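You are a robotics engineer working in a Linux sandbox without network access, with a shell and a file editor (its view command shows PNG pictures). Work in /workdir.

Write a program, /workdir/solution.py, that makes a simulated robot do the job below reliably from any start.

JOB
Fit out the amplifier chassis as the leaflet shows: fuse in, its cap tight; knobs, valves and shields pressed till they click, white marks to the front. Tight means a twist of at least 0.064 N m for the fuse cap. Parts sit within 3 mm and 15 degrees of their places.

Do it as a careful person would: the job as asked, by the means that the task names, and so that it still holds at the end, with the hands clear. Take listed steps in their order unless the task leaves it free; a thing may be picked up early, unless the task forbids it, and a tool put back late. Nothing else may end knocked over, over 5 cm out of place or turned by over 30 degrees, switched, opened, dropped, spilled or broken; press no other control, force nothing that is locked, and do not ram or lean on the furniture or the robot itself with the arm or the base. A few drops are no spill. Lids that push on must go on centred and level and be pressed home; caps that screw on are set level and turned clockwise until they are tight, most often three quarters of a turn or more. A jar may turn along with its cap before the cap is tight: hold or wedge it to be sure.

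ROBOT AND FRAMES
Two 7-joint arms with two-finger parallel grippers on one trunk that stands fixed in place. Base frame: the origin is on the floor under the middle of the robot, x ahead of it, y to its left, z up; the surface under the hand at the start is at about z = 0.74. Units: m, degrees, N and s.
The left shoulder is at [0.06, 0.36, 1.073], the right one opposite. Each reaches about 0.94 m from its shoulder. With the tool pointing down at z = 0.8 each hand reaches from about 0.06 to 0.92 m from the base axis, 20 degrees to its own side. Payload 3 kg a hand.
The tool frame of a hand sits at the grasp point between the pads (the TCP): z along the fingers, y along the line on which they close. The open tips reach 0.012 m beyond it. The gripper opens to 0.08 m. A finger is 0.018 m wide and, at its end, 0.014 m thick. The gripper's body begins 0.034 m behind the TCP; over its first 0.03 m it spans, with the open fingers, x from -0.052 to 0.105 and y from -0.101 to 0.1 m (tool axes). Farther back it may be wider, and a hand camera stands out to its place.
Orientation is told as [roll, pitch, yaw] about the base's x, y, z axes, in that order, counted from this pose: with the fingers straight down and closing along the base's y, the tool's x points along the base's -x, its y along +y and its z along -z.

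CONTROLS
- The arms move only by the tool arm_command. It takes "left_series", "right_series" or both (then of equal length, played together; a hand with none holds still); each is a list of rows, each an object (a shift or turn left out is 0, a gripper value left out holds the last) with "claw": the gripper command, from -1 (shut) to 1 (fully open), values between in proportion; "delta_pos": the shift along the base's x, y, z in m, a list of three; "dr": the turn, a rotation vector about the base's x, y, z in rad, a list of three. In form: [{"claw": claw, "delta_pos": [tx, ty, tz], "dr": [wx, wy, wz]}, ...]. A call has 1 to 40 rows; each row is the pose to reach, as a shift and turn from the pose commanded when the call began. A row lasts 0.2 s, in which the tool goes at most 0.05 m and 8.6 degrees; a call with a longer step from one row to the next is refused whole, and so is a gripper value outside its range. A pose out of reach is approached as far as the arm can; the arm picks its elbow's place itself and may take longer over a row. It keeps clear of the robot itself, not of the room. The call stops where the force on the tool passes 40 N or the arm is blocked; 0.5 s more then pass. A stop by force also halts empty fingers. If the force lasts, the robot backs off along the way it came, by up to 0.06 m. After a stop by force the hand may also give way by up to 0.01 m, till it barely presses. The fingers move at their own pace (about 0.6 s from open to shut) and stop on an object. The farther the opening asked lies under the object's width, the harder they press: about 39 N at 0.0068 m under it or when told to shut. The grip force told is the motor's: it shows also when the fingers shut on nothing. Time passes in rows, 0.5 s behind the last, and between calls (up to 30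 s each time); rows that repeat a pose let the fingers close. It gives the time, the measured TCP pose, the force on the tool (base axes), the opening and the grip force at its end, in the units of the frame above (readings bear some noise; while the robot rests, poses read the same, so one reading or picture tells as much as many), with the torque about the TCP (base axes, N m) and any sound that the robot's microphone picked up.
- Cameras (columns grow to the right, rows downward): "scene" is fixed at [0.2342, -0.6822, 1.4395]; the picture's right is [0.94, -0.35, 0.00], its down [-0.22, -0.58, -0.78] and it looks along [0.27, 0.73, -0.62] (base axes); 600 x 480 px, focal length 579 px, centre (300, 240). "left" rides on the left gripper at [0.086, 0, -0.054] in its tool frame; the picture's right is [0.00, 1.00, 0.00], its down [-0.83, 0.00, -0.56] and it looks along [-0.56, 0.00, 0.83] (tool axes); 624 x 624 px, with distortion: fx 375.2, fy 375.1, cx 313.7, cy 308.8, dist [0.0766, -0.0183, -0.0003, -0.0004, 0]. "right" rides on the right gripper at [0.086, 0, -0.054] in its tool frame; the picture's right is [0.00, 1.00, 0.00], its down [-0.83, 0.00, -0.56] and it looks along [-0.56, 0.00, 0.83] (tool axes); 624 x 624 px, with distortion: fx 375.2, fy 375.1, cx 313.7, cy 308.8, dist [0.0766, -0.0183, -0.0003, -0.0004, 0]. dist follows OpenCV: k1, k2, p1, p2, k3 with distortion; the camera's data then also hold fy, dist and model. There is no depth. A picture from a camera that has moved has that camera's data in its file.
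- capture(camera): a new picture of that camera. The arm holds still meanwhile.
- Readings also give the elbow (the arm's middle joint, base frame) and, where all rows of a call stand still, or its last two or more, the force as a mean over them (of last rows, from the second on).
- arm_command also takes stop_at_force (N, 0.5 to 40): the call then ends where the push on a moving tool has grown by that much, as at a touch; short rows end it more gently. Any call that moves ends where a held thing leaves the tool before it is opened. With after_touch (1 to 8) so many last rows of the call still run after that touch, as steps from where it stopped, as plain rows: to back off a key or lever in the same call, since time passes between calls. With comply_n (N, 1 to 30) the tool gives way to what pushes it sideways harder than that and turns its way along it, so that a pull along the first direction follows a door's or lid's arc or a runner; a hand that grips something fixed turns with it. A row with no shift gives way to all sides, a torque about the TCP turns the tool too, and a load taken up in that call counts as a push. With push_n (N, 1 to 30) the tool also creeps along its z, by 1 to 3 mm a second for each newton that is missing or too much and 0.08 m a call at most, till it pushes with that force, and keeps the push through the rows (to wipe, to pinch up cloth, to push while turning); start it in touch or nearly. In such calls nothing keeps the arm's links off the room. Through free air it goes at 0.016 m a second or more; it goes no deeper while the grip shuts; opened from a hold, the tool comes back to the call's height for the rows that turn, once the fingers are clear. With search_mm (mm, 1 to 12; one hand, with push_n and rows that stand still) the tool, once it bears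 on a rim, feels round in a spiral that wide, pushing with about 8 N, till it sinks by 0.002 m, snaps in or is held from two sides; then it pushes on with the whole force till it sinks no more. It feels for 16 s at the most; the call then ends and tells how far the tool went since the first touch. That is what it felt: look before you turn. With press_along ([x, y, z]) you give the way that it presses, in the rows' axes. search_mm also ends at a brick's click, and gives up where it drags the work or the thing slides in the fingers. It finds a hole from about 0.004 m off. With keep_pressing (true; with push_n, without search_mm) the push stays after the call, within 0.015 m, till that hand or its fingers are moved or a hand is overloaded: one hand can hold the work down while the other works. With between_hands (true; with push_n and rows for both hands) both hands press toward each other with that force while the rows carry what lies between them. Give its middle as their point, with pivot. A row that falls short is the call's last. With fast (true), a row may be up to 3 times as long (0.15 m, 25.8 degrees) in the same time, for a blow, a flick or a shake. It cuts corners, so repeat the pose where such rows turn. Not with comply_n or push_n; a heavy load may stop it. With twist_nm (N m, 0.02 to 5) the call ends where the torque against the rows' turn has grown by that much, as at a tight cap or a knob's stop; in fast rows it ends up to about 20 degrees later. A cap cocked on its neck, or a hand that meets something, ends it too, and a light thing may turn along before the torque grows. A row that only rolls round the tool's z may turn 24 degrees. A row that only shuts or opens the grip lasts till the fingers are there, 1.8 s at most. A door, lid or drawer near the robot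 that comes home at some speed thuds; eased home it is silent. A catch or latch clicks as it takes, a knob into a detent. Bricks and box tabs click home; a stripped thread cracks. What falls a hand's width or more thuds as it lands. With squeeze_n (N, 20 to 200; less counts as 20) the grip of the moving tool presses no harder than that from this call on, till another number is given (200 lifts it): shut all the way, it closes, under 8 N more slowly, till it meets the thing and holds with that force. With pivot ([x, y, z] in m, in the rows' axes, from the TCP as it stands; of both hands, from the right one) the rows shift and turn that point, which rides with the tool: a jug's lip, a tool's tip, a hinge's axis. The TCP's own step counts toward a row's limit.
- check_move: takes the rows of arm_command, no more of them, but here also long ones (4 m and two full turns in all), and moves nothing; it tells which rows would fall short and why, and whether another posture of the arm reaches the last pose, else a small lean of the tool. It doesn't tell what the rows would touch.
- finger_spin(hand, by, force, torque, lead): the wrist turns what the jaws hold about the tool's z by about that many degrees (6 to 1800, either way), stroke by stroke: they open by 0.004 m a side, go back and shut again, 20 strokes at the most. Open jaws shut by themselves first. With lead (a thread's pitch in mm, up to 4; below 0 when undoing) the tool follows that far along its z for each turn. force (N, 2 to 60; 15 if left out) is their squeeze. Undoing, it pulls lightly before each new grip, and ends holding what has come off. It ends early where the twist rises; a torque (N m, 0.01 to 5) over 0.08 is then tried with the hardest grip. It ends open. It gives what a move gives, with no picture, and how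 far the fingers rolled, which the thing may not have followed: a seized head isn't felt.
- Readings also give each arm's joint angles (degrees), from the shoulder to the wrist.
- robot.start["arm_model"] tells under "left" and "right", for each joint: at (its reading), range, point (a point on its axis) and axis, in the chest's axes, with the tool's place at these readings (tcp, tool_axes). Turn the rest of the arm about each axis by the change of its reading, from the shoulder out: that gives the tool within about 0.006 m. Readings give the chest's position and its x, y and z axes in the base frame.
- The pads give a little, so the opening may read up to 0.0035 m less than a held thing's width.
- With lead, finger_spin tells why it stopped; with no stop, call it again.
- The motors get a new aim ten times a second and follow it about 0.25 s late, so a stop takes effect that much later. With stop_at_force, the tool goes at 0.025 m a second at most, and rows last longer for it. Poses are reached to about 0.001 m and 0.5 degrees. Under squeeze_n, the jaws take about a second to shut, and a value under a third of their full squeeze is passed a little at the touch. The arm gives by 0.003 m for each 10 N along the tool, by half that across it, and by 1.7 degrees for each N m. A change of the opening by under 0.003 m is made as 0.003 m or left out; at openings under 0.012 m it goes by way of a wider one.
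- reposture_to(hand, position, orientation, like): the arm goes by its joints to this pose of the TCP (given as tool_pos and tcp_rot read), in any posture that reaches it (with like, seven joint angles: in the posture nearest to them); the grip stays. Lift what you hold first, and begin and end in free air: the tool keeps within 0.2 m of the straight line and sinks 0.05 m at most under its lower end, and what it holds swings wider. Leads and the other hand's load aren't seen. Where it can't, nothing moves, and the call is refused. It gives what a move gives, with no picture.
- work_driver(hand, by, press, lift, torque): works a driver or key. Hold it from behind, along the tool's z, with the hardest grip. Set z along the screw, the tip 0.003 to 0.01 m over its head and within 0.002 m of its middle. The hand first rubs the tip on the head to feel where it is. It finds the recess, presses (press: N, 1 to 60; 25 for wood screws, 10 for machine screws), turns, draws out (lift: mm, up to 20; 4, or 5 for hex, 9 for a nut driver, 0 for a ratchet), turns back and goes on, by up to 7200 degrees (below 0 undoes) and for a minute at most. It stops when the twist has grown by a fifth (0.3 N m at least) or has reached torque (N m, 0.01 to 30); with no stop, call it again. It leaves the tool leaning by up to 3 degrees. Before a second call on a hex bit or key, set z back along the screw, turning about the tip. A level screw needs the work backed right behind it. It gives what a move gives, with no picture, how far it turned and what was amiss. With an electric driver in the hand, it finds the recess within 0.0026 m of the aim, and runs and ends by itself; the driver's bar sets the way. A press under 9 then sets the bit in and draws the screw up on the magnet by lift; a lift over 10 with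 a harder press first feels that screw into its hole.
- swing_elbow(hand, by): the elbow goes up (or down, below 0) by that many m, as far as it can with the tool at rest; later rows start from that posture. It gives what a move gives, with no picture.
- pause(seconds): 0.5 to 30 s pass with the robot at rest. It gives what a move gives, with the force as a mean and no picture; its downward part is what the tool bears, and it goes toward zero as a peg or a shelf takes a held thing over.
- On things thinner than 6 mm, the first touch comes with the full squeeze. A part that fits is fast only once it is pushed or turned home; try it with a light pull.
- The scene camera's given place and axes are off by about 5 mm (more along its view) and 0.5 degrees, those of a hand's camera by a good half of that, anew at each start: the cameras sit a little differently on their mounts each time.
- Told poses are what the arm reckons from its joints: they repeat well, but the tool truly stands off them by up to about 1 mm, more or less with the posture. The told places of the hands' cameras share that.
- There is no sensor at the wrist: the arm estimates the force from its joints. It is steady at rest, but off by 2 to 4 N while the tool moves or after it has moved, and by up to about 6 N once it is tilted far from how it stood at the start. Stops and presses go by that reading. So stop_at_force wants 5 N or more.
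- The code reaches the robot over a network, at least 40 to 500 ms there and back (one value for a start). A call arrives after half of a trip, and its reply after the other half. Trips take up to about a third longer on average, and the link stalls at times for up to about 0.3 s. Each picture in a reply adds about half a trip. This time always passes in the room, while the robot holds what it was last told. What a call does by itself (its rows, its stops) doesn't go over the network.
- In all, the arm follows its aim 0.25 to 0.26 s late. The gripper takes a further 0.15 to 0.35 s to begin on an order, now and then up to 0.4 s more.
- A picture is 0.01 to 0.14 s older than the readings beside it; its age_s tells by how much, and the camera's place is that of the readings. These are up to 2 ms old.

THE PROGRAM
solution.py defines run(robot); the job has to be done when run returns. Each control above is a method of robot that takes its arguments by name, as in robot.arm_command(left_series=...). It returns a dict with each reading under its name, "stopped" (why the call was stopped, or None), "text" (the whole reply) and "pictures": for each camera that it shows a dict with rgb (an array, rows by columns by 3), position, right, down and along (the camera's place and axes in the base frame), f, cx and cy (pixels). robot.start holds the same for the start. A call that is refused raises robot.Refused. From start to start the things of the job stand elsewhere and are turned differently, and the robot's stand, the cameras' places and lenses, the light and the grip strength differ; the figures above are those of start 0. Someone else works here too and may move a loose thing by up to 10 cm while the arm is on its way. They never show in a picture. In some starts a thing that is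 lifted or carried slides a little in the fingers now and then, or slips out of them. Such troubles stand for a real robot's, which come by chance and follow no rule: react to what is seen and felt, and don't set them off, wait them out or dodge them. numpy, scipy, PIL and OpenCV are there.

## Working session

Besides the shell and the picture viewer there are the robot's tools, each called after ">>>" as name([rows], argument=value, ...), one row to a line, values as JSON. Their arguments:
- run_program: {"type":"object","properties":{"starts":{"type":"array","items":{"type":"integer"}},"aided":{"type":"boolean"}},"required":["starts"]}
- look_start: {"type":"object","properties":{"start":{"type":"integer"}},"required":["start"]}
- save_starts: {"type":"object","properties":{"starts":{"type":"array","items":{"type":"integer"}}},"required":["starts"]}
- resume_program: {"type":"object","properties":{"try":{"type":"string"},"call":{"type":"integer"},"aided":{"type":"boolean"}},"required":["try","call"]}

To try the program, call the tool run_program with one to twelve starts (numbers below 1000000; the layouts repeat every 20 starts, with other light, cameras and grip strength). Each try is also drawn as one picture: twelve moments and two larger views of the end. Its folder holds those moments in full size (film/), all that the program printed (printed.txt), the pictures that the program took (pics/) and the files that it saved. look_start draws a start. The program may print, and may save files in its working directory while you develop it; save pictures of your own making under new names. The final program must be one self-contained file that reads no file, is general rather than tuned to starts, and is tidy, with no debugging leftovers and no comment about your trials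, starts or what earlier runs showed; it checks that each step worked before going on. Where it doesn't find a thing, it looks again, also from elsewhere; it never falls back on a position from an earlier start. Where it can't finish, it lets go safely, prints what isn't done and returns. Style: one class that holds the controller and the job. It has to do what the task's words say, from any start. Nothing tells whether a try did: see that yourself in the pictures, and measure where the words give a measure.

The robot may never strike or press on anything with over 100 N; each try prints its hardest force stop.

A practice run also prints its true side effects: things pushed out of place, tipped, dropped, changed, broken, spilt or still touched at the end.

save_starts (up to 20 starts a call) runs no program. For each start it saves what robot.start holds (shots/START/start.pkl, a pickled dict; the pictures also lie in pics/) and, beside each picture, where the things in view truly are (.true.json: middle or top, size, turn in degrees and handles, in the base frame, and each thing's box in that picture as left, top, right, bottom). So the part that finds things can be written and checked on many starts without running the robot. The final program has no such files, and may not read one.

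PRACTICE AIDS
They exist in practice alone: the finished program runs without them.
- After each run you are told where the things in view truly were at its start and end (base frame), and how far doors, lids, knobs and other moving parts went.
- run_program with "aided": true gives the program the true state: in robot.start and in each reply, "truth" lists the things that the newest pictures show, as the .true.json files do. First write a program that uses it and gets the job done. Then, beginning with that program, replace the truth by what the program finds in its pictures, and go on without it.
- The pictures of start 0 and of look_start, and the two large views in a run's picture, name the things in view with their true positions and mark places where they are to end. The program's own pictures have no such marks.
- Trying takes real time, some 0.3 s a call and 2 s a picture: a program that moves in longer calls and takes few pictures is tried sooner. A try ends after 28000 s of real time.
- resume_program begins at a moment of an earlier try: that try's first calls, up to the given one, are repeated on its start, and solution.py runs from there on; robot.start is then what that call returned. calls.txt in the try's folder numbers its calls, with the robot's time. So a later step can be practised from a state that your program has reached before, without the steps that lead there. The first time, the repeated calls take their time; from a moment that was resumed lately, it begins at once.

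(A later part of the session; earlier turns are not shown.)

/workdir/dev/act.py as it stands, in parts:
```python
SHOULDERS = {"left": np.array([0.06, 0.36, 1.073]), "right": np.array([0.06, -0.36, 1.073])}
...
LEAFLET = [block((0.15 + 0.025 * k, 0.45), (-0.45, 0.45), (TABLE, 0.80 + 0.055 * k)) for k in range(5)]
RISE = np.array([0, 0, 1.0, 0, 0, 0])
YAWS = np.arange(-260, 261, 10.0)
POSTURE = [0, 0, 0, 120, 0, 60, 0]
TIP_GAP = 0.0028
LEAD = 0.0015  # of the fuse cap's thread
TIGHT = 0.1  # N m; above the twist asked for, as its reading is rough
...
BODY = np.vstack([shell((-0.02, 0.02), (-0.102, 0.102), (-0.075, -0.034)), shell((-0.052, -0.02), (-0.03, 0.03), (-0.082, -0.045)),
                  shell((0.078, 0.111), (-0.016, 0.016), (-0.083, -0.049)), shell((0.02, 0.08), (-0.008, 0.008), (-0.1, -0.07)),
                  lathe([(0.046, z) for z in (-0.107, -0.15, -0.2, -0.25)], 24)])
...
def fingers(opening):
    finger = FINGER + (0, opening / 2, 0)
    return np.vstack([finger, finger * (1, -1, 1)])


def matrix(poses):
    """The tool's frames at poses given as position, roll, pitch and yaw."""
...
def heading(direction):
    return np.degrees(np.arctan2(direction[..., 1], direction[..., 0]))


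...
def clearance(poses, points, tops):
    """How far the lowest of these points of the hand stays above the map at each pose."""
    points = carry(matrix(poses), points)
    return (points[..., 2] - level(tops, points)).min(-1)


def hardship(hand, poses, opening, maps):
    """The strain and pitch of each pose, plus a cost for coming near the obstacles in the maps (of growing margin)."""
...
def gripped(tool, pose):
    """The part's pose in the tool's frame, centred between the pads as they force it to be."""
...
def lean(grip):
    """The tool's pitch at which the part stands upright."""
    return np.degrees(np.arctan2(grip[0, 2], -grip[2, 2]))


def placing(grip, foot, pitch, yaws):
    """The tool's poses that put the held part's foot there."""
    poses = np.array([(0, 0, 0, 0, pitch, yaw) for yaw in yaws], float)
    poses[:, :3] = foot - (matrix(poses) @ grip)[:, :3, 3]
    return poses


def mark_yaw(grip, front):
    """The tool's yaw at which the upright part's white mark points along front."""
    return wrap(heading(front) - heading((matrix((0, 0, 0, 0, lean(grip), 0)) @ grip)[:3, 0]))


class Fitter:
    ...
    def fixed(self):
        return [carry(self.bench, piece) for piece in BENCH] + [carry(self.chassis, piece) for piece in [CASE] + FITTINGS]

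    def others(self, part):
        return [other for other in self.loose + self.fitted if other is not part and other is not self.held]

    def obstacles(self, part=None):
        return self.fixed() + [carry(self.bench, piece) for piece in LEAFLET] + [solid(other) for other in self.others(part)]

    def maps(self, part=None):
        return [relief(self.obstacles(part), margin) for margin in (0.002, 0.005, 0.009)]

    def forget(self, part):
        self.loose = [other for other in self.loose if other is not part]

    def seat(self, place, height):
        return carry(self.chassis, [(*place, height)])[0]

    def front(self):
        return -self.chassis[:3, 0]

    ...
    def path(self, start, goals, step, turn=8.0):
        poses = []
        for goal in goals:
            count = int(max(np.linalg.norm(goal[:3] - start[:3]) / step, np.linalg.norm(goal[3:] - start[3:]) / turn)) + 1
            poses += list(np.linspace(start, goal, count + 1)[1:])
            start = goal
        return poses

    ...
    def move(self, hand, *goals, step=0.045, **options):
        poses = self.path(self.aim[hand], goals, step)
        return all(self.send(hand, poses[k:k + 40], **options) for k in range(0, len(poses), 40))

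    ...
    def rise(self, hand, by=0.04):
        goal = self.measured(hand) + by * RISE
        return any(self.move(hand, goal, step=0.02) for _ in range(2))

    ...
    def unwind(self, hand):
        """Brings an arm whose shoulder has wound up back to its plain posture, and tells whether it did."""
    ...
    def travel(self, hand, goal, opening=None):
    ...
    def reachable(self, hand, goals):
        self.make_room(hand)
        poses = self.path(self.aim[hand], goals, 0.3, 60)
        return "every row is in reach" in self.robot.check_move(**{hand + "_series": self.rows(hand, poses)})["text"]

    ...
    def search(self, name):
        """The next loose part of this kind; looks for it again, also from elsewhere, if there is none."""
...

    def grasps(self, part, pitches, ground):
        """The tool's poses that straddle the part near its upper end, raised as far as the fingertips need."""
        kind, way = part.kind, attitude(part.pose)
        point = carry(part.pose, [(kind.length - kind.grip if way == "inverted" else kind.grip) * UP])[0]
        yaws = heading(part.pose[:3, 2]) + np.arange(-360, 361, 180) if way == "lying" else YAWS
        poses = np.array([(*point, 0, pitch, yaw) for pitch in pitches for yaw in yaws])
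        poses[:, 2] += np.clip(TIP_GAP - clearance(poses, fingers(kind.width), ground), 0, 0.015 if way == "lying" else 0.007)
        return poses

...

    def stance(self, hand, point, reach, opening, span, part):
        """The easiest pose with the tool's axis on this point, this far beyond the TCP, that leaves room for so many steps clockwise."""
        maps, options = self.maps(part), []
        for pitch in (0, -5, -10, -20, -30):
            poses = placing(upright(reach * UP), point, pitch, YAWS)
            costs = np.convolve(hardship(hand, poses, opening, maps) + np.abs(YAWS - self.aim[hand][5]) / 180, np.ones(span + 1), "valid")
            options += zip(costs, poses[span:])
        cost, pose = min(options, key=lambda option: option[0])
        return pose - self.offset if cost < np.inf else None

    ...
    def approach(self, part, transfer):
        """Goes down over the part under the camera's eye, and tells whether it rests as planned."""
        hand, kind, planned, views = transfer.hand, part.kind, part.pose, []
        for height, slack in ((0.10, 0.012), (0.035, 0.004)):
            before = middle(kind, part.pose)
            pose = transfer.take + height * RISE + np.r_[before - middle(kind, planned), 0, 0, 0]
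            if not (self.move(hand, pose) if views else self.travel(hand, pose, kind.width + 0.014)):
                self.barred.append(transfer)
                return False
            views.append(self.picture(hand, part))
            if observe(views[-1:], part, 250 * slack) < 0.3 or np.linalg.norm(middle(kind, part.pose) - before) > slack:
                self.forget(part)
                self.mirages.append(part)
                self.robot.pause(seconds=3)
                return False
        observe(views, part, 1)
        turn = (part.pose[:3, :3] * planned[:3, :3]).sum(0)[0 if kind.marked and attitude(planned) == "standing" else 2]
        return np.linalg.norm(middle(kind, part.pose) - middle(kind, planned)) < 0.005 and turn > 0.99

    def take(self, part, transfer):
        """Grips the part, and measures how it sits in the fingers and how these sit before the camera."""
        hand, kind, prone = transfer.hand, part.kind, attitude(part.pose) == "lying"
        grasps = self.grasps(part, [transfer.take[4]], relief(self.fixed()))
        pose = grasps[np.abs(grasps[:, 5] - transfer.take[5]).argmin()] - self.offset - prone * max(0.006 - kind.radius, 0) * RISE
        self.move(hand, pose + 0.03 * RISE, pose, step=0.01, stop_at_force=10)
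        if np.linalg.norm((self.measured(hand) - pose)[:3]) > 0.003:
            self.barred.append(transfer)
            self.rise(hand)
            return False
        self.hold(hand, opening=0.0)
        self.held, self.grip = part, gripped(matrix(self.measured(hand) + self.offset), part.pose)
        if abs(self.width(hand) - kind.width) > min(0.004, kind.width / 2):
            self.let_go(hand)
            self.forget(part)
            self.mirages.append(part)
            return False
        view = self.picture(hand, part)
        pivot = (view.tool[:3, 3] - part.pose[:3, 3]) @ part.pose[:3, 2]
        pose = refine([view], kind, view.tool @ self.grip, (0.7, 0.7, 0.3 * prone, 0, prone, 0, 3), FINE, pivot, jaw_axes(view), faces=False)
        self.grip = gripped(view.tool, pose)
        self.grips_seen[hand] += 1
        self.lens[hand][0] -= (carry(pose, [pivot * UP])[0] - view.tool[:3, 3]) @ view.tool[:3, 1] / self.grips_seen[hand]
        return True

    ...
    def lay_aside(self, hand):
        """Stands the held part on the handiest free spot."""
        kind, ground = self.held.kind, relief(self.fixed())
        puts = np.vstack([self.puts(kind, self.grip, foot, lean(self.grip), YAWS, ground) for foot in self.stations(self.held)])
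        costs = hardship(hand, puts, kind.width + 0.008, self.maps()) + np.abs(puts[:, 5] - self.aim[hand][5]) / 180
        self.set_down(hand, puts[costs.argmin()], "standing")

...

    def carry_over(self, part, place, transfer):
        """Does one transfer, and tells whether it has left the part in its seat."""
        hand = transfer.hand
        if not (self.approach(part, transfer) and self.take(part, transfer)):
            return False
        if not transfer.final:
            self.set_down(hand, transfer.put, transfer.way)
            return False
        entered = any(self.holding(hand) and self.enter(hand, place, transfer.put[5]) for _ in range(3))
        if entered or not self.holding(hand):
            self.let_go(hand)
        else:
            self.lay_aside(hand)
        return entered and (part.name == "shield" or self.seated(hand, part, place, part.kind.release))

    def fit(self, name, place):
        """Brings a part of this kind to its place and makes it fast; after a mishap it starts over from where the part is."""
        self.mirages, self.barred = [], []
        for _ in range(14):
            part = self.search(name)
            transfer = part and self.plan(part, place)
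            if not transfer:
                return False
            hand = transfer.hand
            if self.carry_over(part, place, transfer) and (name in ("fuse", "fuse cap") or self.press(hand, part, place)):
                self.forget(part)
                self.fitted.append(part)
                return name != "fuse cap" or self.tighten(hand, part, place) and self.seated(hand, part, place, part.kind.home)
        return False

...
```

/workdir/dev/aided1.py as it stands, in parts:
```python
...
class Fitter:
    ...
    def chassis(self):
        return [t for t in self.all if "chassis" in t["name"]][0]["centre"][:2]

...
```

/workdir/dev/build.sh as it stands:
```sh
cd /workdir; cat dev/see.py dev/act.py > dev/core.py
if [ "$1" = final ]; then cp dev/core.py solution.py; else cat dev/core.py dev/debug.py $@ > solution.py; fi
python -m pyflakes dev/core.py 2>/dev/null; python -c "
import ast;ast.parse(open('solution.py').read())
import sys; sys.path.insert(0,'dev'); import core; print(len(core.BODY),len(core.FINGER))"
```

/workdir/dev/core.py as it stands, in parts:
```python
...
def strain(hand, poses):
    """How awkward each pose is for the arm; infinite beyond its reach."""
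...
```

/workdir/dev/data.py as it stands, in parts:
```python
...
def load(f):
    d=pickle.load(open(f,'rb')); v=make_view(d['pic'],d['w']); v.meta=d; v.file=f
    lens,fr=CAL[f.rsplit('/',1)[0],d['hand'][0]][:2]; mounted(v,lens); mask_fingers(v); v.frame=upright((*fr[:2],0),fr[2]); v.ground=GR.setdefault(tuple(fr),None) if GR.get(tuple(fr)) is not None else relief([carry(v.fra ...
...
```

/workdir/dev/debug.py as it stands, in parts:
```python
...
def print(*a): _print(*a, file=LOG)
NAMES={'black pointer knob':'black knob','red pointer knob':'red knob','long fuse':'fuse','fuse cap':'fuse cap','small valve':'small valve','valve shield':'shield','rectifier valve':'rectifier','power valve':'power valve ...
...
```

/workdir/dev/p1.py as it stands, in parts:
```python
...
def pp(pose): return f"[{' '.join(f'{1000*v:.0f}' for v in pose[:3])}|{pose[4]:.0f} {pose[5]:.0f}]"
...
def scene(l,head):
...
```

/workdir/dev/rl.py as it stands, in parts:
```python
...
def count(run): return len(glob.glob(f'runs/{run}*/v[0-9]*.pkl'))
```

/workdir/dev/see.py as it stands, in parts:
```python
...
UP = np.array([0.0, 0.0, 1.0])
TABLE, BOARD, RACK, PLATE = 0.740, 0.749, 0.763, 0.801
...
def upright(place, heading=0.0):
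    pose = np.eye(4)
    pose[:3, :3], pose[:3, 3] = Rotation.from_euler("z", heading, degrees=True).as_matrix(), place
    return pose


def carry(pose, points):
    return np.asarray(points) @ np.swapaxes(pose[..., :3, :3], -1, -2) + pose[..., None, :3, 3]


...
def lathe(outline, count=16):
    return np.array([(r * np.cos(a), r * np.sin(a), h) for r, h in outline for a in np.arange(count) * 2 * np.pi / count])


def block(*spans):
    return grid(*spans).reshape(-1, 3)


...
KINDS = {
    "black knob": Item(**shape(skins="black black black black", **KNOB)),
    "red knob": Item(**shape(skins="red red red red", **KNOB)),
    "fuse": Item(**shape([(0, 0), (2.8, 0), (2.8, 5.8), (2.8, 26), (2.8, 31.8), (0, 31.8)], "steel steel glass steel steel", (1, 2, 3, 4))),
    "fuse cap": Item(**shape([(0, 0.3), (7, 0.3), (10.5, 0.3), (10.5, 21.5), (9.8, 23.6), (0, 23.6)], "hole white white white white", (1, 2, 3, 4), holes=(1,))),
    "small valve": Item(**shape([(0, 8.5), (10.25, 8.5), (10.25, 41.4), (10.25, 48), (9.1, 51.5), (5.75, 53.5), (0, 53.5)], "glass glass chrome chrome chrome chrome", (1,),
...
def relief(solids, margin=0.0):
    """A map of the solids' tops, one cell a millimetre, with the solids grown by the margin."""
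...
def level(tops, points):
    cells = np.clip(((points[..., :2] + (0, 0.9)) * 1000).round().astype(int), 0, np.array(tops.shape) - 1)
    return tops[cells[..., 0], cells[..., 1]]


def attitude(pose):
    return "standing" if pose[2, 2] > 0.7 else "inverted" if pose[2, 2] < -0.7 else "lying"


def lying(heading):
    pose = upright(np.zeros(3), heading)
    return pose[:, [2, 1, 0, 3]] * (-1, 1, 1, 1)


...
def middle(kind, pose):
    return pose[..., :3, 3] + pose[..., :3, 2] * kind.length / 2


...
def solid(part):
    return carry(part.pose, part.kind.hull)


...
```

View /tmp/v.png

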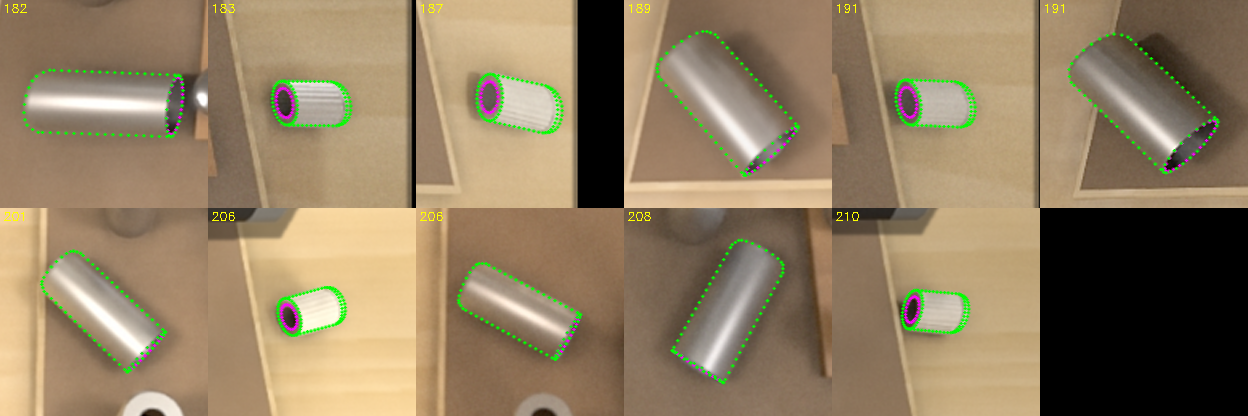

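```bash
cd /workdir && python - <<'E'
s=open('dev/act.py').read()
def rep(a,b):
    global s
    assert s.count(a)==1,(s.count(a),a); s=s.replace(a,b)
a=s.index("    def grasps("); b=s.index("    def stance(")
s=s[:a]+'''    def trouble(self, hand, poses, opening, maps):
        """The hardship of each pose; infinite near those that the hand has failed to reach."""
        cost = hardship(hand, poses, opening, maps)
        for other, pose in self.barred:
            cost[(other == hand) & (np.abs(poses - pose) < (0.01, 0.01, 0.01, 1, 8, 15)).all(1)] = np.inf
        return cost

    def stations(self, part):
        """Free level spots on the board and the chassis to set a part down on."""
        solids = self.obstacles(part)
        spots = carry(self.bench, block(np.arange(-0.165, 0.09, 0.005), np.arange(-0.33, 0.33, 0.005), [0]))
        spots[:, 2] = level(relief(solids), spots)
        around = level(relief(solids, 0.001), spots[:, None] + lathe([(r, 0) for r in (0.008, 0.016, part.kind.radius + 0.008)]))
        spots = spots[(np.ptp(around, axis=1) < 0.001) & (np.abs(spots[:, 2:] - (BOARD, PLATE)).min(1) < 0.001)]
        cramped = level(relief(solids, 0.045), spots) > spots[:, 2] + 0.055
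        spots, chosen = spots[np.argsort(cramped + np.linalg.norm((spots - self.seat((-0.16, 0), 0))[:, :2], axis=1))], []
        while len(spots) and len(chosen) < 12:
            chosen.append(spots[0])
            spots = spots[np.linalg.norm(spots - spots[0], axis=1) > 0.06]
        return np.array(chosen)

    def transfers(self, part, way, maps, place=None):
        """The ways to take the part and put it into its seat at this place, or else down on a station, standing or lying; the easiest first."""
        kind, found = part.kind, []
        feet = [self.seat(place, kind.release)] if place else self.stations(part) + (way == "lying") * kind.radius * UP
        choices = grasp_choices(part, (0, -5, -10, -20, -30, 15) if place else np.arange(-50, 56, 5))
        takes, risks = grasps(part, choices, maps[0])
        grips = [gripped(tool, part.pose) for tool in matrix(takes)]
        pitches = np.array([lean(grip) - (way == "lying") * np.copysign(90, lean(grip)) for grip in grips])
        usable = np.flatnonzero((np.abs(pitches) < 58) & np.isfinite(risks))
        for hand in SHOULDERS:
            costs = risks[usable] + self.trouble(hand, takes[usable], kind.width + 0.014, maps)
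            ranks = np.argsort(costs + np.abs(pitches[usable]) / 15)[:min(np.isfinite(costs).sum(), 200 if place else 12)]
            for cost, k in zip(costs[ranks], usable[ranks]):
                grip, yaws = grips[k], YAWS if place else YAWS[::2]
                if place and kind.marked:
                    yaws = mark_yaw(grip, self.front()) + np.array([-360, 0, 360])
                    cost += 8 * np.clip(0.6 - grip[0, 0], 0, 0.25)  # the camera is to see the mark
                for foot in feet:
                    puts = placing(grip, foot, pitches[k], yaws) if place else resting(kind, grip, foot, pitches[k], yaws, maps[0])
                    totals = cost + self.trouble(hand, puts, kind.width + 0.008, maps) + np.abs(puts[:, 5] - takes[k, 5]) / 360
                    found += [Item(cost=total, part=part, hand=hand, choice=choices[k], take=takes[k], put=put, grip=grip, way=way, final=bool(place))
                              for total, put in zip(totals, puts) if total < np.inf]
        return sorted(found, key=lambda transfer: transfer.cost)

    def first_transfer(self, part, place, maps, stops):
        """The easiest transfer that leads to the seat by way of so many stops on the bench."""
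        if not stops:
            return next(iter(self.transfers(part, "standing", maps, place)), None) if attitude(part.pose) == "standing" else None
        for way in ("standing", "lying")[:stops]:
            tried = []
            for transfer in self.transfers(part, way, maps):
                pose = matrix(transfer.put) @ transfer.grip
                turn = pose[:3, 2 if way == "lying" else 0] * (way == "lying" or part.kind.marked)
                if len(tried) < 10 and all(np.linalg.norm(pose[:3, 3] - foot) > 0.03 or np.linalg.norm(turn - other) > 0.7 for foot, other in tried):
                    tried.append((pose[:3, 3], turn))
                    if self.first_transfer(Item(name=part.name, kind=part.kind, pose=pose), place, maps, stops - 1):
                        return transfer
        return None

    def clearing(self, part):
        """The easiest transfer that takes a loose neighbour out of this part's way."""
        for other in sorted(self.loose, key=lambda other: gap(part, other)):
            if other is not part and gap(part, other) < 0.035:
                for transfer in self.transfers(other, "standing" if attitude(other.pose) == "standing" else "lying", self.maps(other)):
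                    if gap(part, Item(kind=other.kind, pose=matrix(transfer.put) @ transfer.grip)) > 0.05:
                        return transfer
        return None

    def plan(self, part, place):
        """The next transfer on the part's way to its seat, checked against the arm's reach."""
        maps, stops = self.maps(part), 0
        for hand in SHOULDERS:
            self.unwind(hand)
        while stops < 4 and len(self.barred) < 40:
            transfer = self.first_transfer(part, place, maps, stops) if stops < 3 else self.clearing(part)
            if not transfer:
                stops += 1
                continue
            hand, way = transfer.hand, [transfer.take + 0.1 * RISE, transfer.take, transfer.take + 0.1 * RISE, transfer.put + 0.07 * RISE, transfer.put]
            if self.reachable(hand, way):
                return transfer
            self.barred.append((hand, transfer.put if self.reachable(hand, way[:2]) else transfer.take))
        return None

'''+s[b:]
rep('''def mark_yaw(grip, front):''','''def resting(kind, grip, spot, pitch, yaws, tops):
    """The tool's poses that set the held part down on this spot, raised as far as the fingertips need; only those that leave it room."""
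    prone = abs(pitch - lean(grip)) > 45
    poses = placing(grip @ upright(prone * kind.length / 2 * UP), spot, pitch, yaws)
    poses = poses[clearance(poses, carry(grip, kind.hull), tops) > -0.005]
    poses[:, 2] += np.clip(TIP_GAP - clearance(poses, fingers(kind.width), tops), 0, 0.008)
    return poses


def grasp_choices(part, pitches):
    """Rows of the tool's pitch, its yaw, and its shift from the usual grip: along a lying part, or to the side of a standing one."""
    if attitude(part.pose) == "lying":
        choices = block(pitches, heading(part.pose[:3, 2]) + np.arange(-360, 361, 180), -part.kind.length * np.arange(4) / 4)
    else:
        choices = block(pitches, YAWS, (0, -0.005, 0.005))
    return choices[(choices[:, 2] == 0) | (np.abs(choices[:, 0]) <= 10)]


def grasps(part, choices, tops):
    """The tool's poses that straddle the part, raised as far as the hand needs, and the risks of their shallow or shifted grips."""
    kind, way, (pitch, yaw, shift) = part.kind, attitude(part.pose), choices.T
    point = carry(part.pose, [(kind.length - kind.grip if way == "inverted" else kind.grip) * UP])
    along = part.pose[:3, 2] if way == "lying" else np.c_[np.cos(np.radians(yaw)), np.sin(np.radians(yaw)), 0 * yaw]
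    poses = np.c_[point + shift[:, None] * along, 0 * pitch, pitch, yaw]
    lift = np.maximum(TIP_GAP - clearance(poses, np.vstack([BODY, fingers(kind.width), fingers(kind.width + 0.014)]), tops), 0)
    poses[:, 2] += lift
    if way != "lying":
        return poses, np.where(lift < 0.005, 200 * lift + 300 * np.abs(shift), np.inf)
    depth = 0.012 * np.cos(np.radians(pitch)) + 0.01 * np.abs(np.sin(np.radians(pitch))) - lift
    least = np.where(np.abs(pitch) > 5, min(kind.radius - 0.0045, 0.005), -0.0025)
    return poses, np.where(depth > least, 300 * np.maximum(0.005 - depth, 0) + np.abs(shift / kind.length + 0.25) * (np.abs(pitch) <= 10), np.inf)


def gap(part, other):
    """The room between two parts, seen from above."""
    return np.linalg.norm((solid(part)[:, None] - solid(other))[..., :2], axis=-1).min()


def mark_yaw(grip, front):''')
rep("TIP_GAP = 0.0028\n","TIP_GAP = 0.0008  # on top of the finest map's margin\n")
rep('''            if not (self.move(hand, pose) if views else self.travel(hand, pose, kind.width + 0.014)):
                self.barred.append(transfer)
''','''            if not (self.move(hand, pose) if views else self.travel(hand, pose, kind.width + 0.014)):
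                self.barred.append((hand, transfer.take))
''')
rep('''        grasps = self.grasps(part, [transfer.take[4]], relief(self.fixed()))
        pose = grasps[np.abs(grasps[:, 5] - transfer.take[5]).argmin()] - self.offset - prone * max(0.006 - kind.radius, 0) * RISE
''','''        choices = grasp_choices(part, transfer.choice[:1])
        choice = choices[np.abs((choices - transfer.choice) * (1, 1, 1000)).sum(1).argmin()]
        pose = grasps(part, choice[None], self.maps(part)[0])[0][0]
        pose[2] = min(pose[2], transfer.take[2] + 0.002) - prone * max(0.006 - kind.radius, 0)
        pose -= self.offset
''')
rep('''            self.barred.append(transfer)
            self.rise(hand)''','''            self.barred.append((hand, transfer.take))
            self.rise(hand)''')
rep('''        kind, ground = self.held.kind, relief(self.fixed())
        puts = np.vstack([self.puts(kind, self.grip, foot, lean(self.grip), YAWS, ground) for foot in self.stations(self.held)])
        costs = hardship(hand, puts, kind.width + 0.008, self.maps()) + np.abs(puts[:, 5] - self.aim[hand][5]) / 180
''','''        kind, maps = self.held.kind, self.maps()
        puts = np.vstack([resting(kind, self.grip, foot, lean(self.grip), YAWS, maps[0]) for foot in self.stations(self.held)])
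        costs = self.trouble(hand, puts, kind.width + 0.008, maps) + np.abs(puts[:, 5] - self.aim[hand][5]) / 180
''')
rep('''    def carry_over(self, part, place, transfer):
        """Does one transfer, and tells whether it has left the part in its seat."""
        hand = transfer.hand
''','''    def carry_over(self, transfer, place):
        """Does one transfer, and tells whether it has left the part in its seat."""
        hand, part = transfer.hand, transfer.part
''')
rep("self.carry_over(part, place, transfer) and","self.carry_over(transfer, place) and")
open('dev/act.py','w').write(s)
E
sh dev/build.sh; cat > dev/mc.py <<'E'
import sys; sys.path.insert(0,'dev')
from p1 import *
# mc.py mode n seed
mode,N,seed=sys.argv[1],int(sys.argv[2]),int(sys.argv[3])
def upto(me,name,n):
    for nm,k in KINDS.items():
        for i,place in enumerate(k.places):
            if nm==name and i==n: return place
            ps=[p for p in me.loose if p.name==nm and not getattr(p,'keep',0)]
            if not ps: continue
            p=ps[0]; p.pose=upright(me.seat(place,k.home),180); me.forget(p); me.fitted.append(p)
def free(me,part,margin):
    tops=relief(me.obstacles(part),margin); h=solid(part); z=level(relief(me.fixed()),middle(part.kind,part.pose))
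    return z>0 and (level(tops,h)<z+0.0025).all() and (level(relief(me.fixed()),carry(part.pose,np.array([0.3,0.7])[:,None]*UP*part.kind.length))>z-0.001).all()
def drop(me,part,rng,reach,lie,margin):
    c=middle(part.kind,part.pose).copy(); g=relief(me.fixed())
    while 1:
        d=rng.uniform(-reach,reach,2)
        if np.hypot(*d)>reach: continue
        q=np.r_[c[:2]+d,0]; q[2]=level(g,q)
        if q[2]>BOARD+0.001: continue
        if lie: p=lying(rng.uniform(0,360)); p[:3,3]=q+part.kind.radius*UP-p[:3,2]*part.kind.length/2
        else: p=upright(q,rng.uniform(0,360))
        part.pose=p
        if free(me,part,margin): return
def run(me,name,place):
    out=[]; t0=time.time(); me.barred=[]
    for _ in range(6):
        part=me.search(name); tr=me.plan(part,place)
        if not tr: return False,out,time.time()-t0
        p=tr.part; out.append(f"{'' if p is part else 'CLEAR '}{tr.hand[0]} {tr.cost:.1f} s{1000*tr.choice[2]:.0f} {pp(tr.take)}>{pp(tr.put)}")
        p.pose=matrix(tr.put)@tr.grip
        if tr.final: return True,out,time.time()-t0
        if tr.way=='standing': p.pose=upright(np.r_[p.pose[:2,3],level(relief(me.fixed()),p.pose[:3,3])],heading(p.pose[:3,0]))
    return False,out,time.time()-t0
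if __name__=='__main__':
  ok=0; lens=[]; times=[]
  for i in range(N):
    rng=np.random.default_rng(seed+i); l=rng.integers(20); me=scene(l,rng.uniform(0,360))
    for p in me.loose:
        if attitude(p.pose)=='lying' and not free(me,p,0.001): drop(me,p,rng,0.04,True,0.002)
    name={'knob':rng.choice(['black knob']*3+['red knob']),'cap':'fuse cap','capS':'fuse cap','shield':'shield','shieldS':'shield','drop':rng.choice([k for k in KINDS for _ in KINDS[k].places])}[mode]
    ps=[p for p in me.loose if p.name==name]
    if not ps: continue
    part=ps[rng.integers(len(ps))]; part.keep=1; place=upto(me,name,rng.integers(len(ps)))
    drop(me,part,rng,{'shield':0.05,'cap':0.08}.get(mode,0.1),mode in('cap','shield','drop'),0.003 if mode!='drop' else 0.001)
    me.search=lambda name:part
    rel=(middle(part.kind,part.pose)-me.chassis[:3,3])*1000; hd=heading(part.pose[:3,2 if attitude(part.pose)=='lying' else 0]); g=min([gap(part,o) for o in me.loose if o is not part] or [1])
    r,out,t=run(me,name,place); ok+=r; lens.append(len(out)); times.append(t)
    if not r or 'all' in sys.argv or any('CLEAR' in o for o in out): print(seed+i,'ok' if r else 'FAIL',l,name,f"({rel[0]:.0f},{rel[1]:.0f},{rel[2]:.0f}) h{hd:.0f} gap {1000*g:.0f} {t:.0f}s",' ; '.join(out),flush=True)
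  print(mode,ok,'of',len(lens),np.bincount(lens),f'mean {np.mean(times):.0f}s max {max(times):.0f}s')
E
(timeout 560 python dev/mc.py knob 120 0 > /tmp/a.txt 2>&1 & timeout 560 python dev/mc.py cap 40 0 > /tmp/b.txt 2>&1; wait); cat /tmp/a.txt /tmp/b.txt | cut -c1-250 | head -50
```

```text
1125 168
15 FAIL 18 black knob (-107,-156,758) h-101 gap 48 2s 
50 FAIL 15 red knob (-97,-123,758) h-160 gap 83 2s 
90 FAIL 13 black knob (-101,-155,758) h-108 gap 49 2s 
111 FAIL 9 black knob (-101,-157,758) h-73 gap 49 2s 
knob 116 of 120 [  4 115   1] mean 0s max 3s
0 FAIL 17 fuse cap (75,-324,760) h-97 gap 82 0s 
7 FAIL 18 fuse cap (80,-324,760) h109 gap 87 0s 
8 FAIL 14 fuse cap (-115,-94,760) h141 gap 104 0s 
11 FAIL 2 fuse cap (-105,-149,760) h-176 gap 53 0s 
14 FAIL 3 fuse cap (-63,-341,760) h168 gap 87 1s 
15 FAIL 18 fuse cap (-41,-308,760) h53 gap 50 0s 
18 FAIL 17 fuse cap (19,-318,760) h-152 gap 61 0s 
22 FAIL 15 fuse cap (47,-295,760) h19 gap 48 0s 
26 FAIL 17 fuse cap (43,-291,760) h-163 gap 42 0s 
27 FAIL 0 fuse cap (-91,-307,760) h-76 gap 56 0s 
30 FAIL 2 fuse cap (-110,-83,760) h-48 gap 115 0s 
31 FAIL 10 fuse cap (-19,-339,760) h14 gap 86 0s 
32 FAIL 17 fuse cap (-19,-311,760) h-10 gap 60 0s 
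35 FAIL 2 fuse cap (-112,-116,760) h37 gap 82 2s 
cap 26 of 40 [14  0 11 15] mean 4s max 12s
```

```bash
cd /workdir && python - <<'E'
s=open('dev/act.py').read()
def rep(a,b):
    global s
    assert s.count(a)==1,(s.count(a),a); s=s.replace(a,b)
a=s.index("    def clearing("); b=s.index("    def plan(")
s=s[:a]+'''    def moves(self, part, *absent):
        """The transfers that put the part elsewhere on the bench, were these other parts not there."""
        return self.transfers(part, "standing" if attitude(part.pose) == "standing" else "lying", self.maps(part, *absent))

    def clearing(self, part):
        """The easiest transfer that takes a loose neighbour out of the hand's way to this part."""
        near = sorted((other for other in self.loose if other is not part and gap(part, other) < 0.11), key=lambda other: gap(part, other))
        for group in (group for count in (1, 2, 3) for group in combinations(near, count)):
            if self.moves(part, *group):
                for transfer in (transfer for other in group for transfer in self.moves(other)):
                    if gap(part, Item(kind=transfer.part.kind, pose=matrix(transfer.put) @ transfer.grip)) > 0.11:
                        return transfer
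        return None

'''+s[b:]
rep('''    def others(self, part):
        return [other for other in self.loose + self.fitted if other is not part and other is not self.held]

    def obstacles(self, part=None):
        return self.fixed() + [carry(self.bench, piece) for piece in LEAFLET] + [solid(other) for other in self.others(part)]

    def maps(self, part=None):
        return [relief(self.obstacles(part), margin) for margin in (0.002, 0.005, 0.009)]
''','''    def others(self, *parts):
        return [other for other in self.loose + self.fitted if all(other is not part for part in (self.held, *parts))]

    def obstacles(self, *absent):
        return self.fixed() + [carry(self.bench, piece) for piece in LEAFLET] + [solid(other) for other in self.others(*absent)]

    def maps(self, *absent):
        return [relief(self.obstacles(*absent), margin) for margin in (0.002, 0.005, 0.009)]
''')
open('dev/act.py','w').write(s)
s=open('dev/mc.py').read()
rep("'capS':'fuse cap',","'capS':'fuse cap','capE':'fuse cap',")
rep("    me.search=lambda name:part\n","""    if mode=='capS':
        part.pose=upright(me.seat((-0.09,-0.22),BOARD)); drop(me,part,rng,0.2,False,0.003)
    if mode=='capE':
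        side=rng.random()<0.6; d=rng.uniform(0.014,0.032); hd=(-90 if side else 180)+rng.uniform(-20,20)
        part.pose=lying(hd); part.pose[:3,3]=me.seat((rng.uniform(-.185,.08),-.35-d) if side else (-.185-d,rng.uniform(-.35,0)),TABLE+.0105)-part.pose[:3,2]*.0118
    me.search=lambda name:part
""")
open('dev/mc.py','w').write(s)
E
sh dev/build.sh; ( (timeout 200 python dev/mc.py knob 200 0;timeout 360 python dev/mc.py shield 50 0) > /tmp/a.txt 2>&1 & (timeout 200 python dev/mc.py capS 150 0; timeout 360 python dev/mc.py capE 50 0) > /tmp/b.txt 2>&1; wait); cat /tmp/a.txt /tmp/b.txt | cut -c1-200 | head -50
```

```text
1125 168
15 ok 18 black knob (-107,-156,758) h-101 gap 48 5s CLEAR l 0.0 s0 [465 -208 822|0 0]>[480 20 820|0 0] ; l 4.8 s0 [483 -136 769|-5 -10]>[535 130 825|-5 -89]
50 ok 15 red knob (-97,-123,758) h-160 gap 83 5s CLEAR r 0.0 s0 [565 -258 822|0 0]>[530 -30 820|0 0] ; r 3.1 s0 [593 -153 768|-5 0]>[635 -85 824|-5 -20]
90 ok 13 black knob (-101,-155,758) h-108 gap 49 6s CLEAR l 0.0 s0 [515 -108 822|0 0]>[525 125 820|0 0] ; l 4.4 s0 [539 -35 770|0 0]>[585 230 826|0 -72]
111 ok 9 black knob (-101,-157,758) h-73 gap 49 5s CLEAR r 0.0 s0 [615 -258 822|0 0]>[615 -30 820|0 0] ; r 6.0 s0 [639 -187 770|0 180]>[685 25 826|0 73]
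187 ok 11 black knob (-107,-140,758) h178 gap 64 5s CLEAR r 0.0 s0 [565 -158 822|0 0]>[575 75 820|0 0] ; l 0.9 s0 [583 -70 770|0 -10]>[635 125 826|0 -8]
knob 200 of 200 [  0 192   8] mean 0s max 6s
20 ok 17 shield (-135,314,762) h97 gap 16 7s CLEAR l 0.6 s-15 [559 390 765|-5 -14]>[472 70 765|-5 0] ; l 8.9 s-0 [502 407 767|45 97]>[510 35 803|-45 0] ; l 1.0 s0 [515 35 803|0 0]>[634 70 856|0 0]
28 FAIL 13 shield (-55,283,762) h-45 gap 465 1s 
34 ok 1 shield (-132,329,762) h-43 gap 11 7s CLEAR l 2.4 s-15 [427 381 765|-10 -46]>[338 70 765|-10 0] ; l 8.5 s-0 [376 383 767|40 -43]>[360 35 803|-50 0] ; l 1.0 s0 [365 35 803|0 0]>[484 70 856|0 0]
39 ok 19 shield (-122,329,762) h54 gap 33 10s CLEAR l 0.0 s0 [570 420 803|0 0]>[480 120 803|0 0] ; l 1.4 s-30 [514 443 764|0 -126]>[487 288 764|0 -20] ; l 8.3 s-0 [458 298 767|-45 -20]>[485 375 803|45
47 ok 1 shield (-76,298,762) h-103 gap 27 8s CLEAR l 0.0 s0 [360 370 803|0 0]>[330 70 803|0 0] ; l 9.0 s-0 [409 345 767|45 -103]>[320 -40 803|-45 0] ; l 1.0 s0 [325 -40 803|0 0]>[484 70 856|0 0]
shield 49 of 50 [ 1  0 33 15  1] mean 7s max 13s
22 ok 15 fuse cap (-68,-177,761) h18 gap 27 5s CLEAR r 0.0 s0 [635 -258 838|0 0]>[530 -30 836|0 0] ; r 4.7 s0 [622 -207 770|-5 90]>[684 -105 837|-5 0]
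32 FAIL 17 fuse cap (97,-151,761) h-61 gap 86 2s 
45 ok 18 fuse cap (28,-182,761) h147 gap 22 10s CLEAR r 0.0 s0 [605 -208 838|0 0]>[430 20 836|0 0] ; CLEAR r 0.0 s0 [535 -208 838|0 0]>[470 -25 836|0 0] ; r 8.7 s0 [618 -162 770|-30 90]>[584 -55 837|-
60 ok 3 fuse cap (-49,-191,761) h-171 gap 12 4s CLEAR l 0.0 s0 [535 -108 838|0 0]>[430 120 836|0 0] ; l 4.2 s-5 [541 -66 770|0 -90]>[579 45 837|0 0]
64 ok 10 fuse cap (-64,-193,761) h-77 gap 10 5s CLEAR r 0.0 s0 [535 -208 838|0 0]>[430 20 836|0 0] ; l 4.7 s0 [526 -173 770|-5 -90]>[584 -55 837|-5 0]
102 ok 8 fuse cap (67,-194,761) h-2 gap 36 4s CLEAR r 0.0 s0 [655 -158 838|0 0]>[480 70 836|0 0] ; r 9.3 s0 [707 -124 774|-30 60]>[634 -5 841|-30 0]
5 FAIL 13 fuse cap (80,-365,750) h-108 gap 120 0s 
capE 49 of 50 [ 1  0 49] mean 3s max 8s
```

```bash
cd /workdir && cat >> dev/mc.py <<'E'
  if 'why' in sys.argv:
    maps=me.maps(part); kind=part.kind; ch=grasp_choices(part,np.arange(-50,56,5)); takes,risk=grasps(part,ch,maps[0])
    for hand in SHOULDERS:
        c=hardship(hand,takes,kind.width+0.014,maps); s=strain(hand,takes)
        cb=clearance(takes,BODY,maps[0]); cf=clearance(takes,fingers(kind.width+0.014),maps[0])
        for t,h,r,a,b,e,f in zip(takes,ch,risk,c,s,cb,cf):
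            if np.isfinite(b) and (np.isfinite(r) or h[0]==0): print(hand[0],pp(t),f"s{1000*h[2]:.0f} risk {r:.1f} hard {a:.1f} {b:.1f} body {1000*e:.1f} fing {1000*f:.1f}")
    for way in('standing','lying'): print(way,len(me.transfers(part,way,maps)))
E
python dev/mc.py shield 1 28 why | head -50; python dev/mc.py capE 1 5 why | head -30
```

```text
28 FAIL 13 shield (-55,283,762) h-45 gap 465 2s 
shield 0 of 1 [1] mean 2s max 2s
l [591 397 765|-10 -45] s-15 risk 0.0 hard 3.3 0.2 body 34.4 fing 0.8
l [580 408 765|-10 -45] s-30 risk 0.2 hard 0.8 0.2 body 34.4 fing 0.8
l [569 419 765|-10 -45] s-46 risk 0.5 hard 0.8 0.2 body 36.7 fing 0.8
l [602 386 774|-5 -45] s-0 risk 1.2 hard 0.5 0.2 body 44.7 fing 0.8
l [591 397 765|-5 -45] s-15 risk 0.0 hard 3.0 0.2 body 35.8 fing 0.8
l [580 408 765|-5 -45] s-30 risk 0.2 hard 0.5 0.2 body 35.8 fing 0.8
l [569 419 765|-5 -45] s-46 risk 0.5 hard 0.5 0.2 body 36.9 fing 0.8
l [602 386 774|0 -45] s-0 risk 1.6 hard 0.2 0.2 body 46.8 fing 0.8
l [591 397 764|0 -45] s-15 risk 0.0 hard 1.2 0.2 body 36.8 fing 0.8
l [580 408 764|0 -45] s-30 risk 0.2 hard 0.2 0.2 body 36.8 fing 0.8
l [569 419 764|0 -45] s-46 risk 0.5 hard 0.2 0.2 body 36.8 fing 0.8
l [602 386 775|5 -45] s-0 risk 1.6 hard 0.5 0.2 body 45.8 fing 0.8
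l [591 397 765|5 -45] s-15 risk 0.0 hard 3.0 0.2 body 35.8 fing 0.8
l [580 408 765|5 -45] s-30 risk 0.2 hard 0.5 0.2 body 35.8 fing 0.8
l [569 419 765|5 -45] s-46 risk 0.5 hard 0.5 0.2 body 35.8 fing 0.8
l [591 397 765|10 -45] s-15 risk 0.0 hard 3.3 0.2 body 34.4 fing 0.8
l [580 408 765|10 -45] s-30 risk 0.2 hard 0.8 0.2 body 34.4 fing 0.8
l [569 419 765|10 -45] s-46 risk 0.5 hard 0.8 0.2 body 34.4 fing 0.8
standing 0
lying 478
5 FAIL 13 fuse cap (80,-365,750) h-108 gap 120 0s 
capE 0 of 1 [1] mean 0s max 0s
r [717 -254 824|0 72] s-0 risk inf hard 0.4 0.4 body 0.8 fing 69.8
r [719 -248 824|0 72] s-6 risk inf hard 0.4 0.4 body 0.8 fing 60.8
r [721 -242 824|0 72] s-12 risk inf hard 0.4 0.4 body 0.8 fing 60.8
r [722 -237 824|0 72] s-18 risk inf hard 0.4 0.4 body 0.8 fing 60.8
standing 0
lying 0
```

```bash
cd /workdir && python - <<'E'
import sys; sys.path.insert(0,'dev')
from p1 import *
import collections
S=collections.defaultdict(list)
for l in range(20):
    c=scene(l,0).chassis[:3,3]; seen=set()
    for f in glob.glob(f'shots/{l}/pics/*.true.json'):
        d=json.load(open(f)); d=d if isinstance(d,list) else d.get('things',d)
        for t in d:
            if t['name'] not in NAMES and t['name'] not in seen:
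                seen.add(t['name']); S[t['name']].append((l,*np.round((np.array(t['centre'])-c)*1000).astype(int),t.get('size'),t['yaw']))
for k,v in S.items():
    a=np.array([x[1:4] for x in v]); print(k,len(v),a.min(0),a.max(0),v[0][4],set(round(x[5]) for x in v))
E
```

```text
amplifier chassis 20 [  0   0 806] [  0   0 806] [0.32, 0.16, 0.114] {-90}
brown parts board 4 [-40   0 752] [-40   0 752] [0.7, 0.29, 0.025] {-90}
leaflet 1 [349 -11 873] [349 -11 873] [0.42, 0.193, 0.265] {-89}
```

View /workdir/start0/pics/000_scene.png

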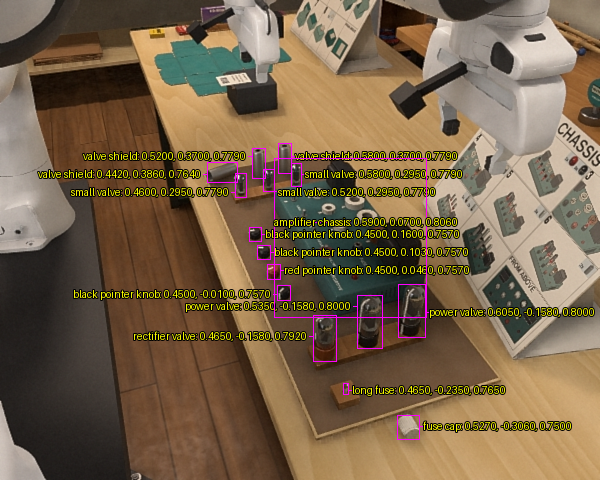

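```bash
cd /workdir && python - <<'E'
s=open('dev/act.py').read()
def rep(a,b):
    global s
    assert s.count(a)==1,(s.count(a),a); s=s.replace(a,b)
rep('''                if len(tried) < 10 and all(np.linalg.norm(pose[:3, 3] - foot) > 0.03 or np.linalg.norm(turn - other) > 0.7 for foot, other in tried):
                    tried.append((pose[:3, 3], turn))
''','''                alike = [spot for spot, other in tried if np.linalg.norm(turn - other) < 0.5]
                if len(tried) < 16 and len(alike) < (3 if turn.any() else 10) and all(np.linalg.norm(pose[:3, 3] - spot) > 0.03 for spot in alike):
                    tried.append((pose[:3, 3], turn))
''')
open('dev/act.py','w').write(s)
E
sh dev/build.sh; python dev/mc.py shield 1 28 all| cut -c1-250;  (timeout 540 python dev/mc.py drop 45 0 > /tmp/a.txt 2>&1 & timeout 540 python dev/mc.py drop 45 100 > /tmp/b.txt 2>&1; wait); cat /tmp/a.txt /tmp/b.txt | cut -c1-130 | head -50
```

```text
1125 168
28 ok 13 shield (-55,283,762) h-45 gap 465 9s l 1.7 s-30 [580 408 764|0 -45]>[482 242 764|0 -160] ; l 8.3 s-0 [453 232 767|-45 20]>[480 312 803|45 20] ; l 1.2 s0 [475 310 803|0 0]>[634 230 856|0 -30]
shield 1 of 1 [0 0 0 1] mean 9s max 9s
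2 ok 16 small valve (10,271,759) h68 gap 7 5s CLEAR l 0.0 s0 [480 220 803|0 0]>[330 -80 803|0 0] ; l 8.7 s-0 [507 208 767|45 68]>[
5 ok 13 small valve (-159,202,759) h147 gap 75 4s CLEAR l 0.0 s0 [510 420 803|0 0]>[480 120 803|0 0] ; l 2.8 s-0 [465 332 773|-5 -
8 ok 14 black knob (-152,65,760) h39 gap 9 8s CLEAR l 2.2 s0 [464 67 769|-5 -20]>[465 -95 769|-5 -20] ; r 2.4 s-8 [438 85 770|0 39
9 FAIL 8 black knob (-97,3,760) h-50 gap 29 0s 
12 ok 12 black knob (-154,26,760) h-119 gap 10 9s CLEAR l 2.0 s0 [469 91 770|0 20]>[430 240 770|0 20] ; r 2.7 s-0 [432 89 770|0 61
14 FAIL 3 black knob (-122,26,760) h-86 gap 30 1s 
17 ok 14 small valve (-48,272,759) h6 gap 6 5s CLEAR l 0.0 s0 [580 320 803|0 0]>[430 20 803|0 0] ; l 10.9 s-0 [560 294 768|35 6]>[
25 FAIL 10 red knob (-121,34,760) h100 gap 171 0s 
26 ok 17 fuse cap (52,-278,760) h-163 gap 34 6s CLEAR r 0.0 s0 [655 -158 838|0 0]>[480 70 836|0 0] ; r 12.6 s-0 [683 -211 769|40 1
30 FAIL 2 fuse cap (-106,-71,760) h-48 gap 127 0s 
31 FAIL 10 small valve (-53,185,759) h7 gap 21 3s 
36 FAIL 7 small valve (76,193,759) h145 gap 95 0s 
40 ok 11 small valve (45,284,759) h62 gap 32 9s CLEAR l 0.0 s0 [680 370 803|0 0]>[530 70 803|0 0] ; l 2.0 s-0 [744 371 769|0 -118]
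41 ok 13 shield (-60,270,762) h-176 gap 5 13s CLEAR l 0.0 s0 [570 420 803|0 0]>[480 120 803|0 0] ; l 1.6 s-0 [556 388 774|0 4]>[45
drop 39 of 45 [ 6  0 10 24  5] mean 5s max 17s
106 FAIL 10 red knob (-147,69,760) h50 gap 134 0s 
110 FAIL 11 red knob (-140,-76,760) h-45 gap 124 0s 
118 FAIL 7 small valve (-124,132,759) h-118 gap 126 0s 
122 ok 17 small valve (-164,252,759) h-132 gap 18 8s CLEAR l 0.0 s0 [510 295 797|0 0]>[480 70 794|0 0] ; l 3.1 s-0 [464 309 774|-5
123 FAIL 0 power valve (75,-224,765) h83 gap 98 0s 
127 FAIL 10 small valve (-67,179,759) h17 gap 94 1s 
128 FAIL 14 power valve (89,-259,765) h-65 gap 94 0s 
133 FAIL 10 red knob (-125,-4,760) h86 gap 199 0s 
134 ok 15 small valve (-142,265,759) h171 gap 13 7s CLEAR l 0.0 s0 [560 270 803|0 0]>[530 -30 803|0 0] ; l 10.9 s-0 [530 238 767|5
135 ok 9 fuse (-129,-342,752) h81 gap 6 13s CLEAR r 2.6 s-5 [587 -371 770|0 10]>[575 -30 770|0 0] ; r 3.3 s-16 [611 -373 764|0 81]
138 FAIL 12 small valve (-80,262,759) h173 gap 16 2s 
142 ok 0 small valve (-5,266,759) h-31 gap 4 8s CLEAR l 0.0 s0 [580 370 803|0 0]>[430 70 803|0 0] ; l 4.6 s-40 [566 347 764|0 -31]
drop 37 of 45 [ 8  0 20 14  3] mean 4s max 14s
```

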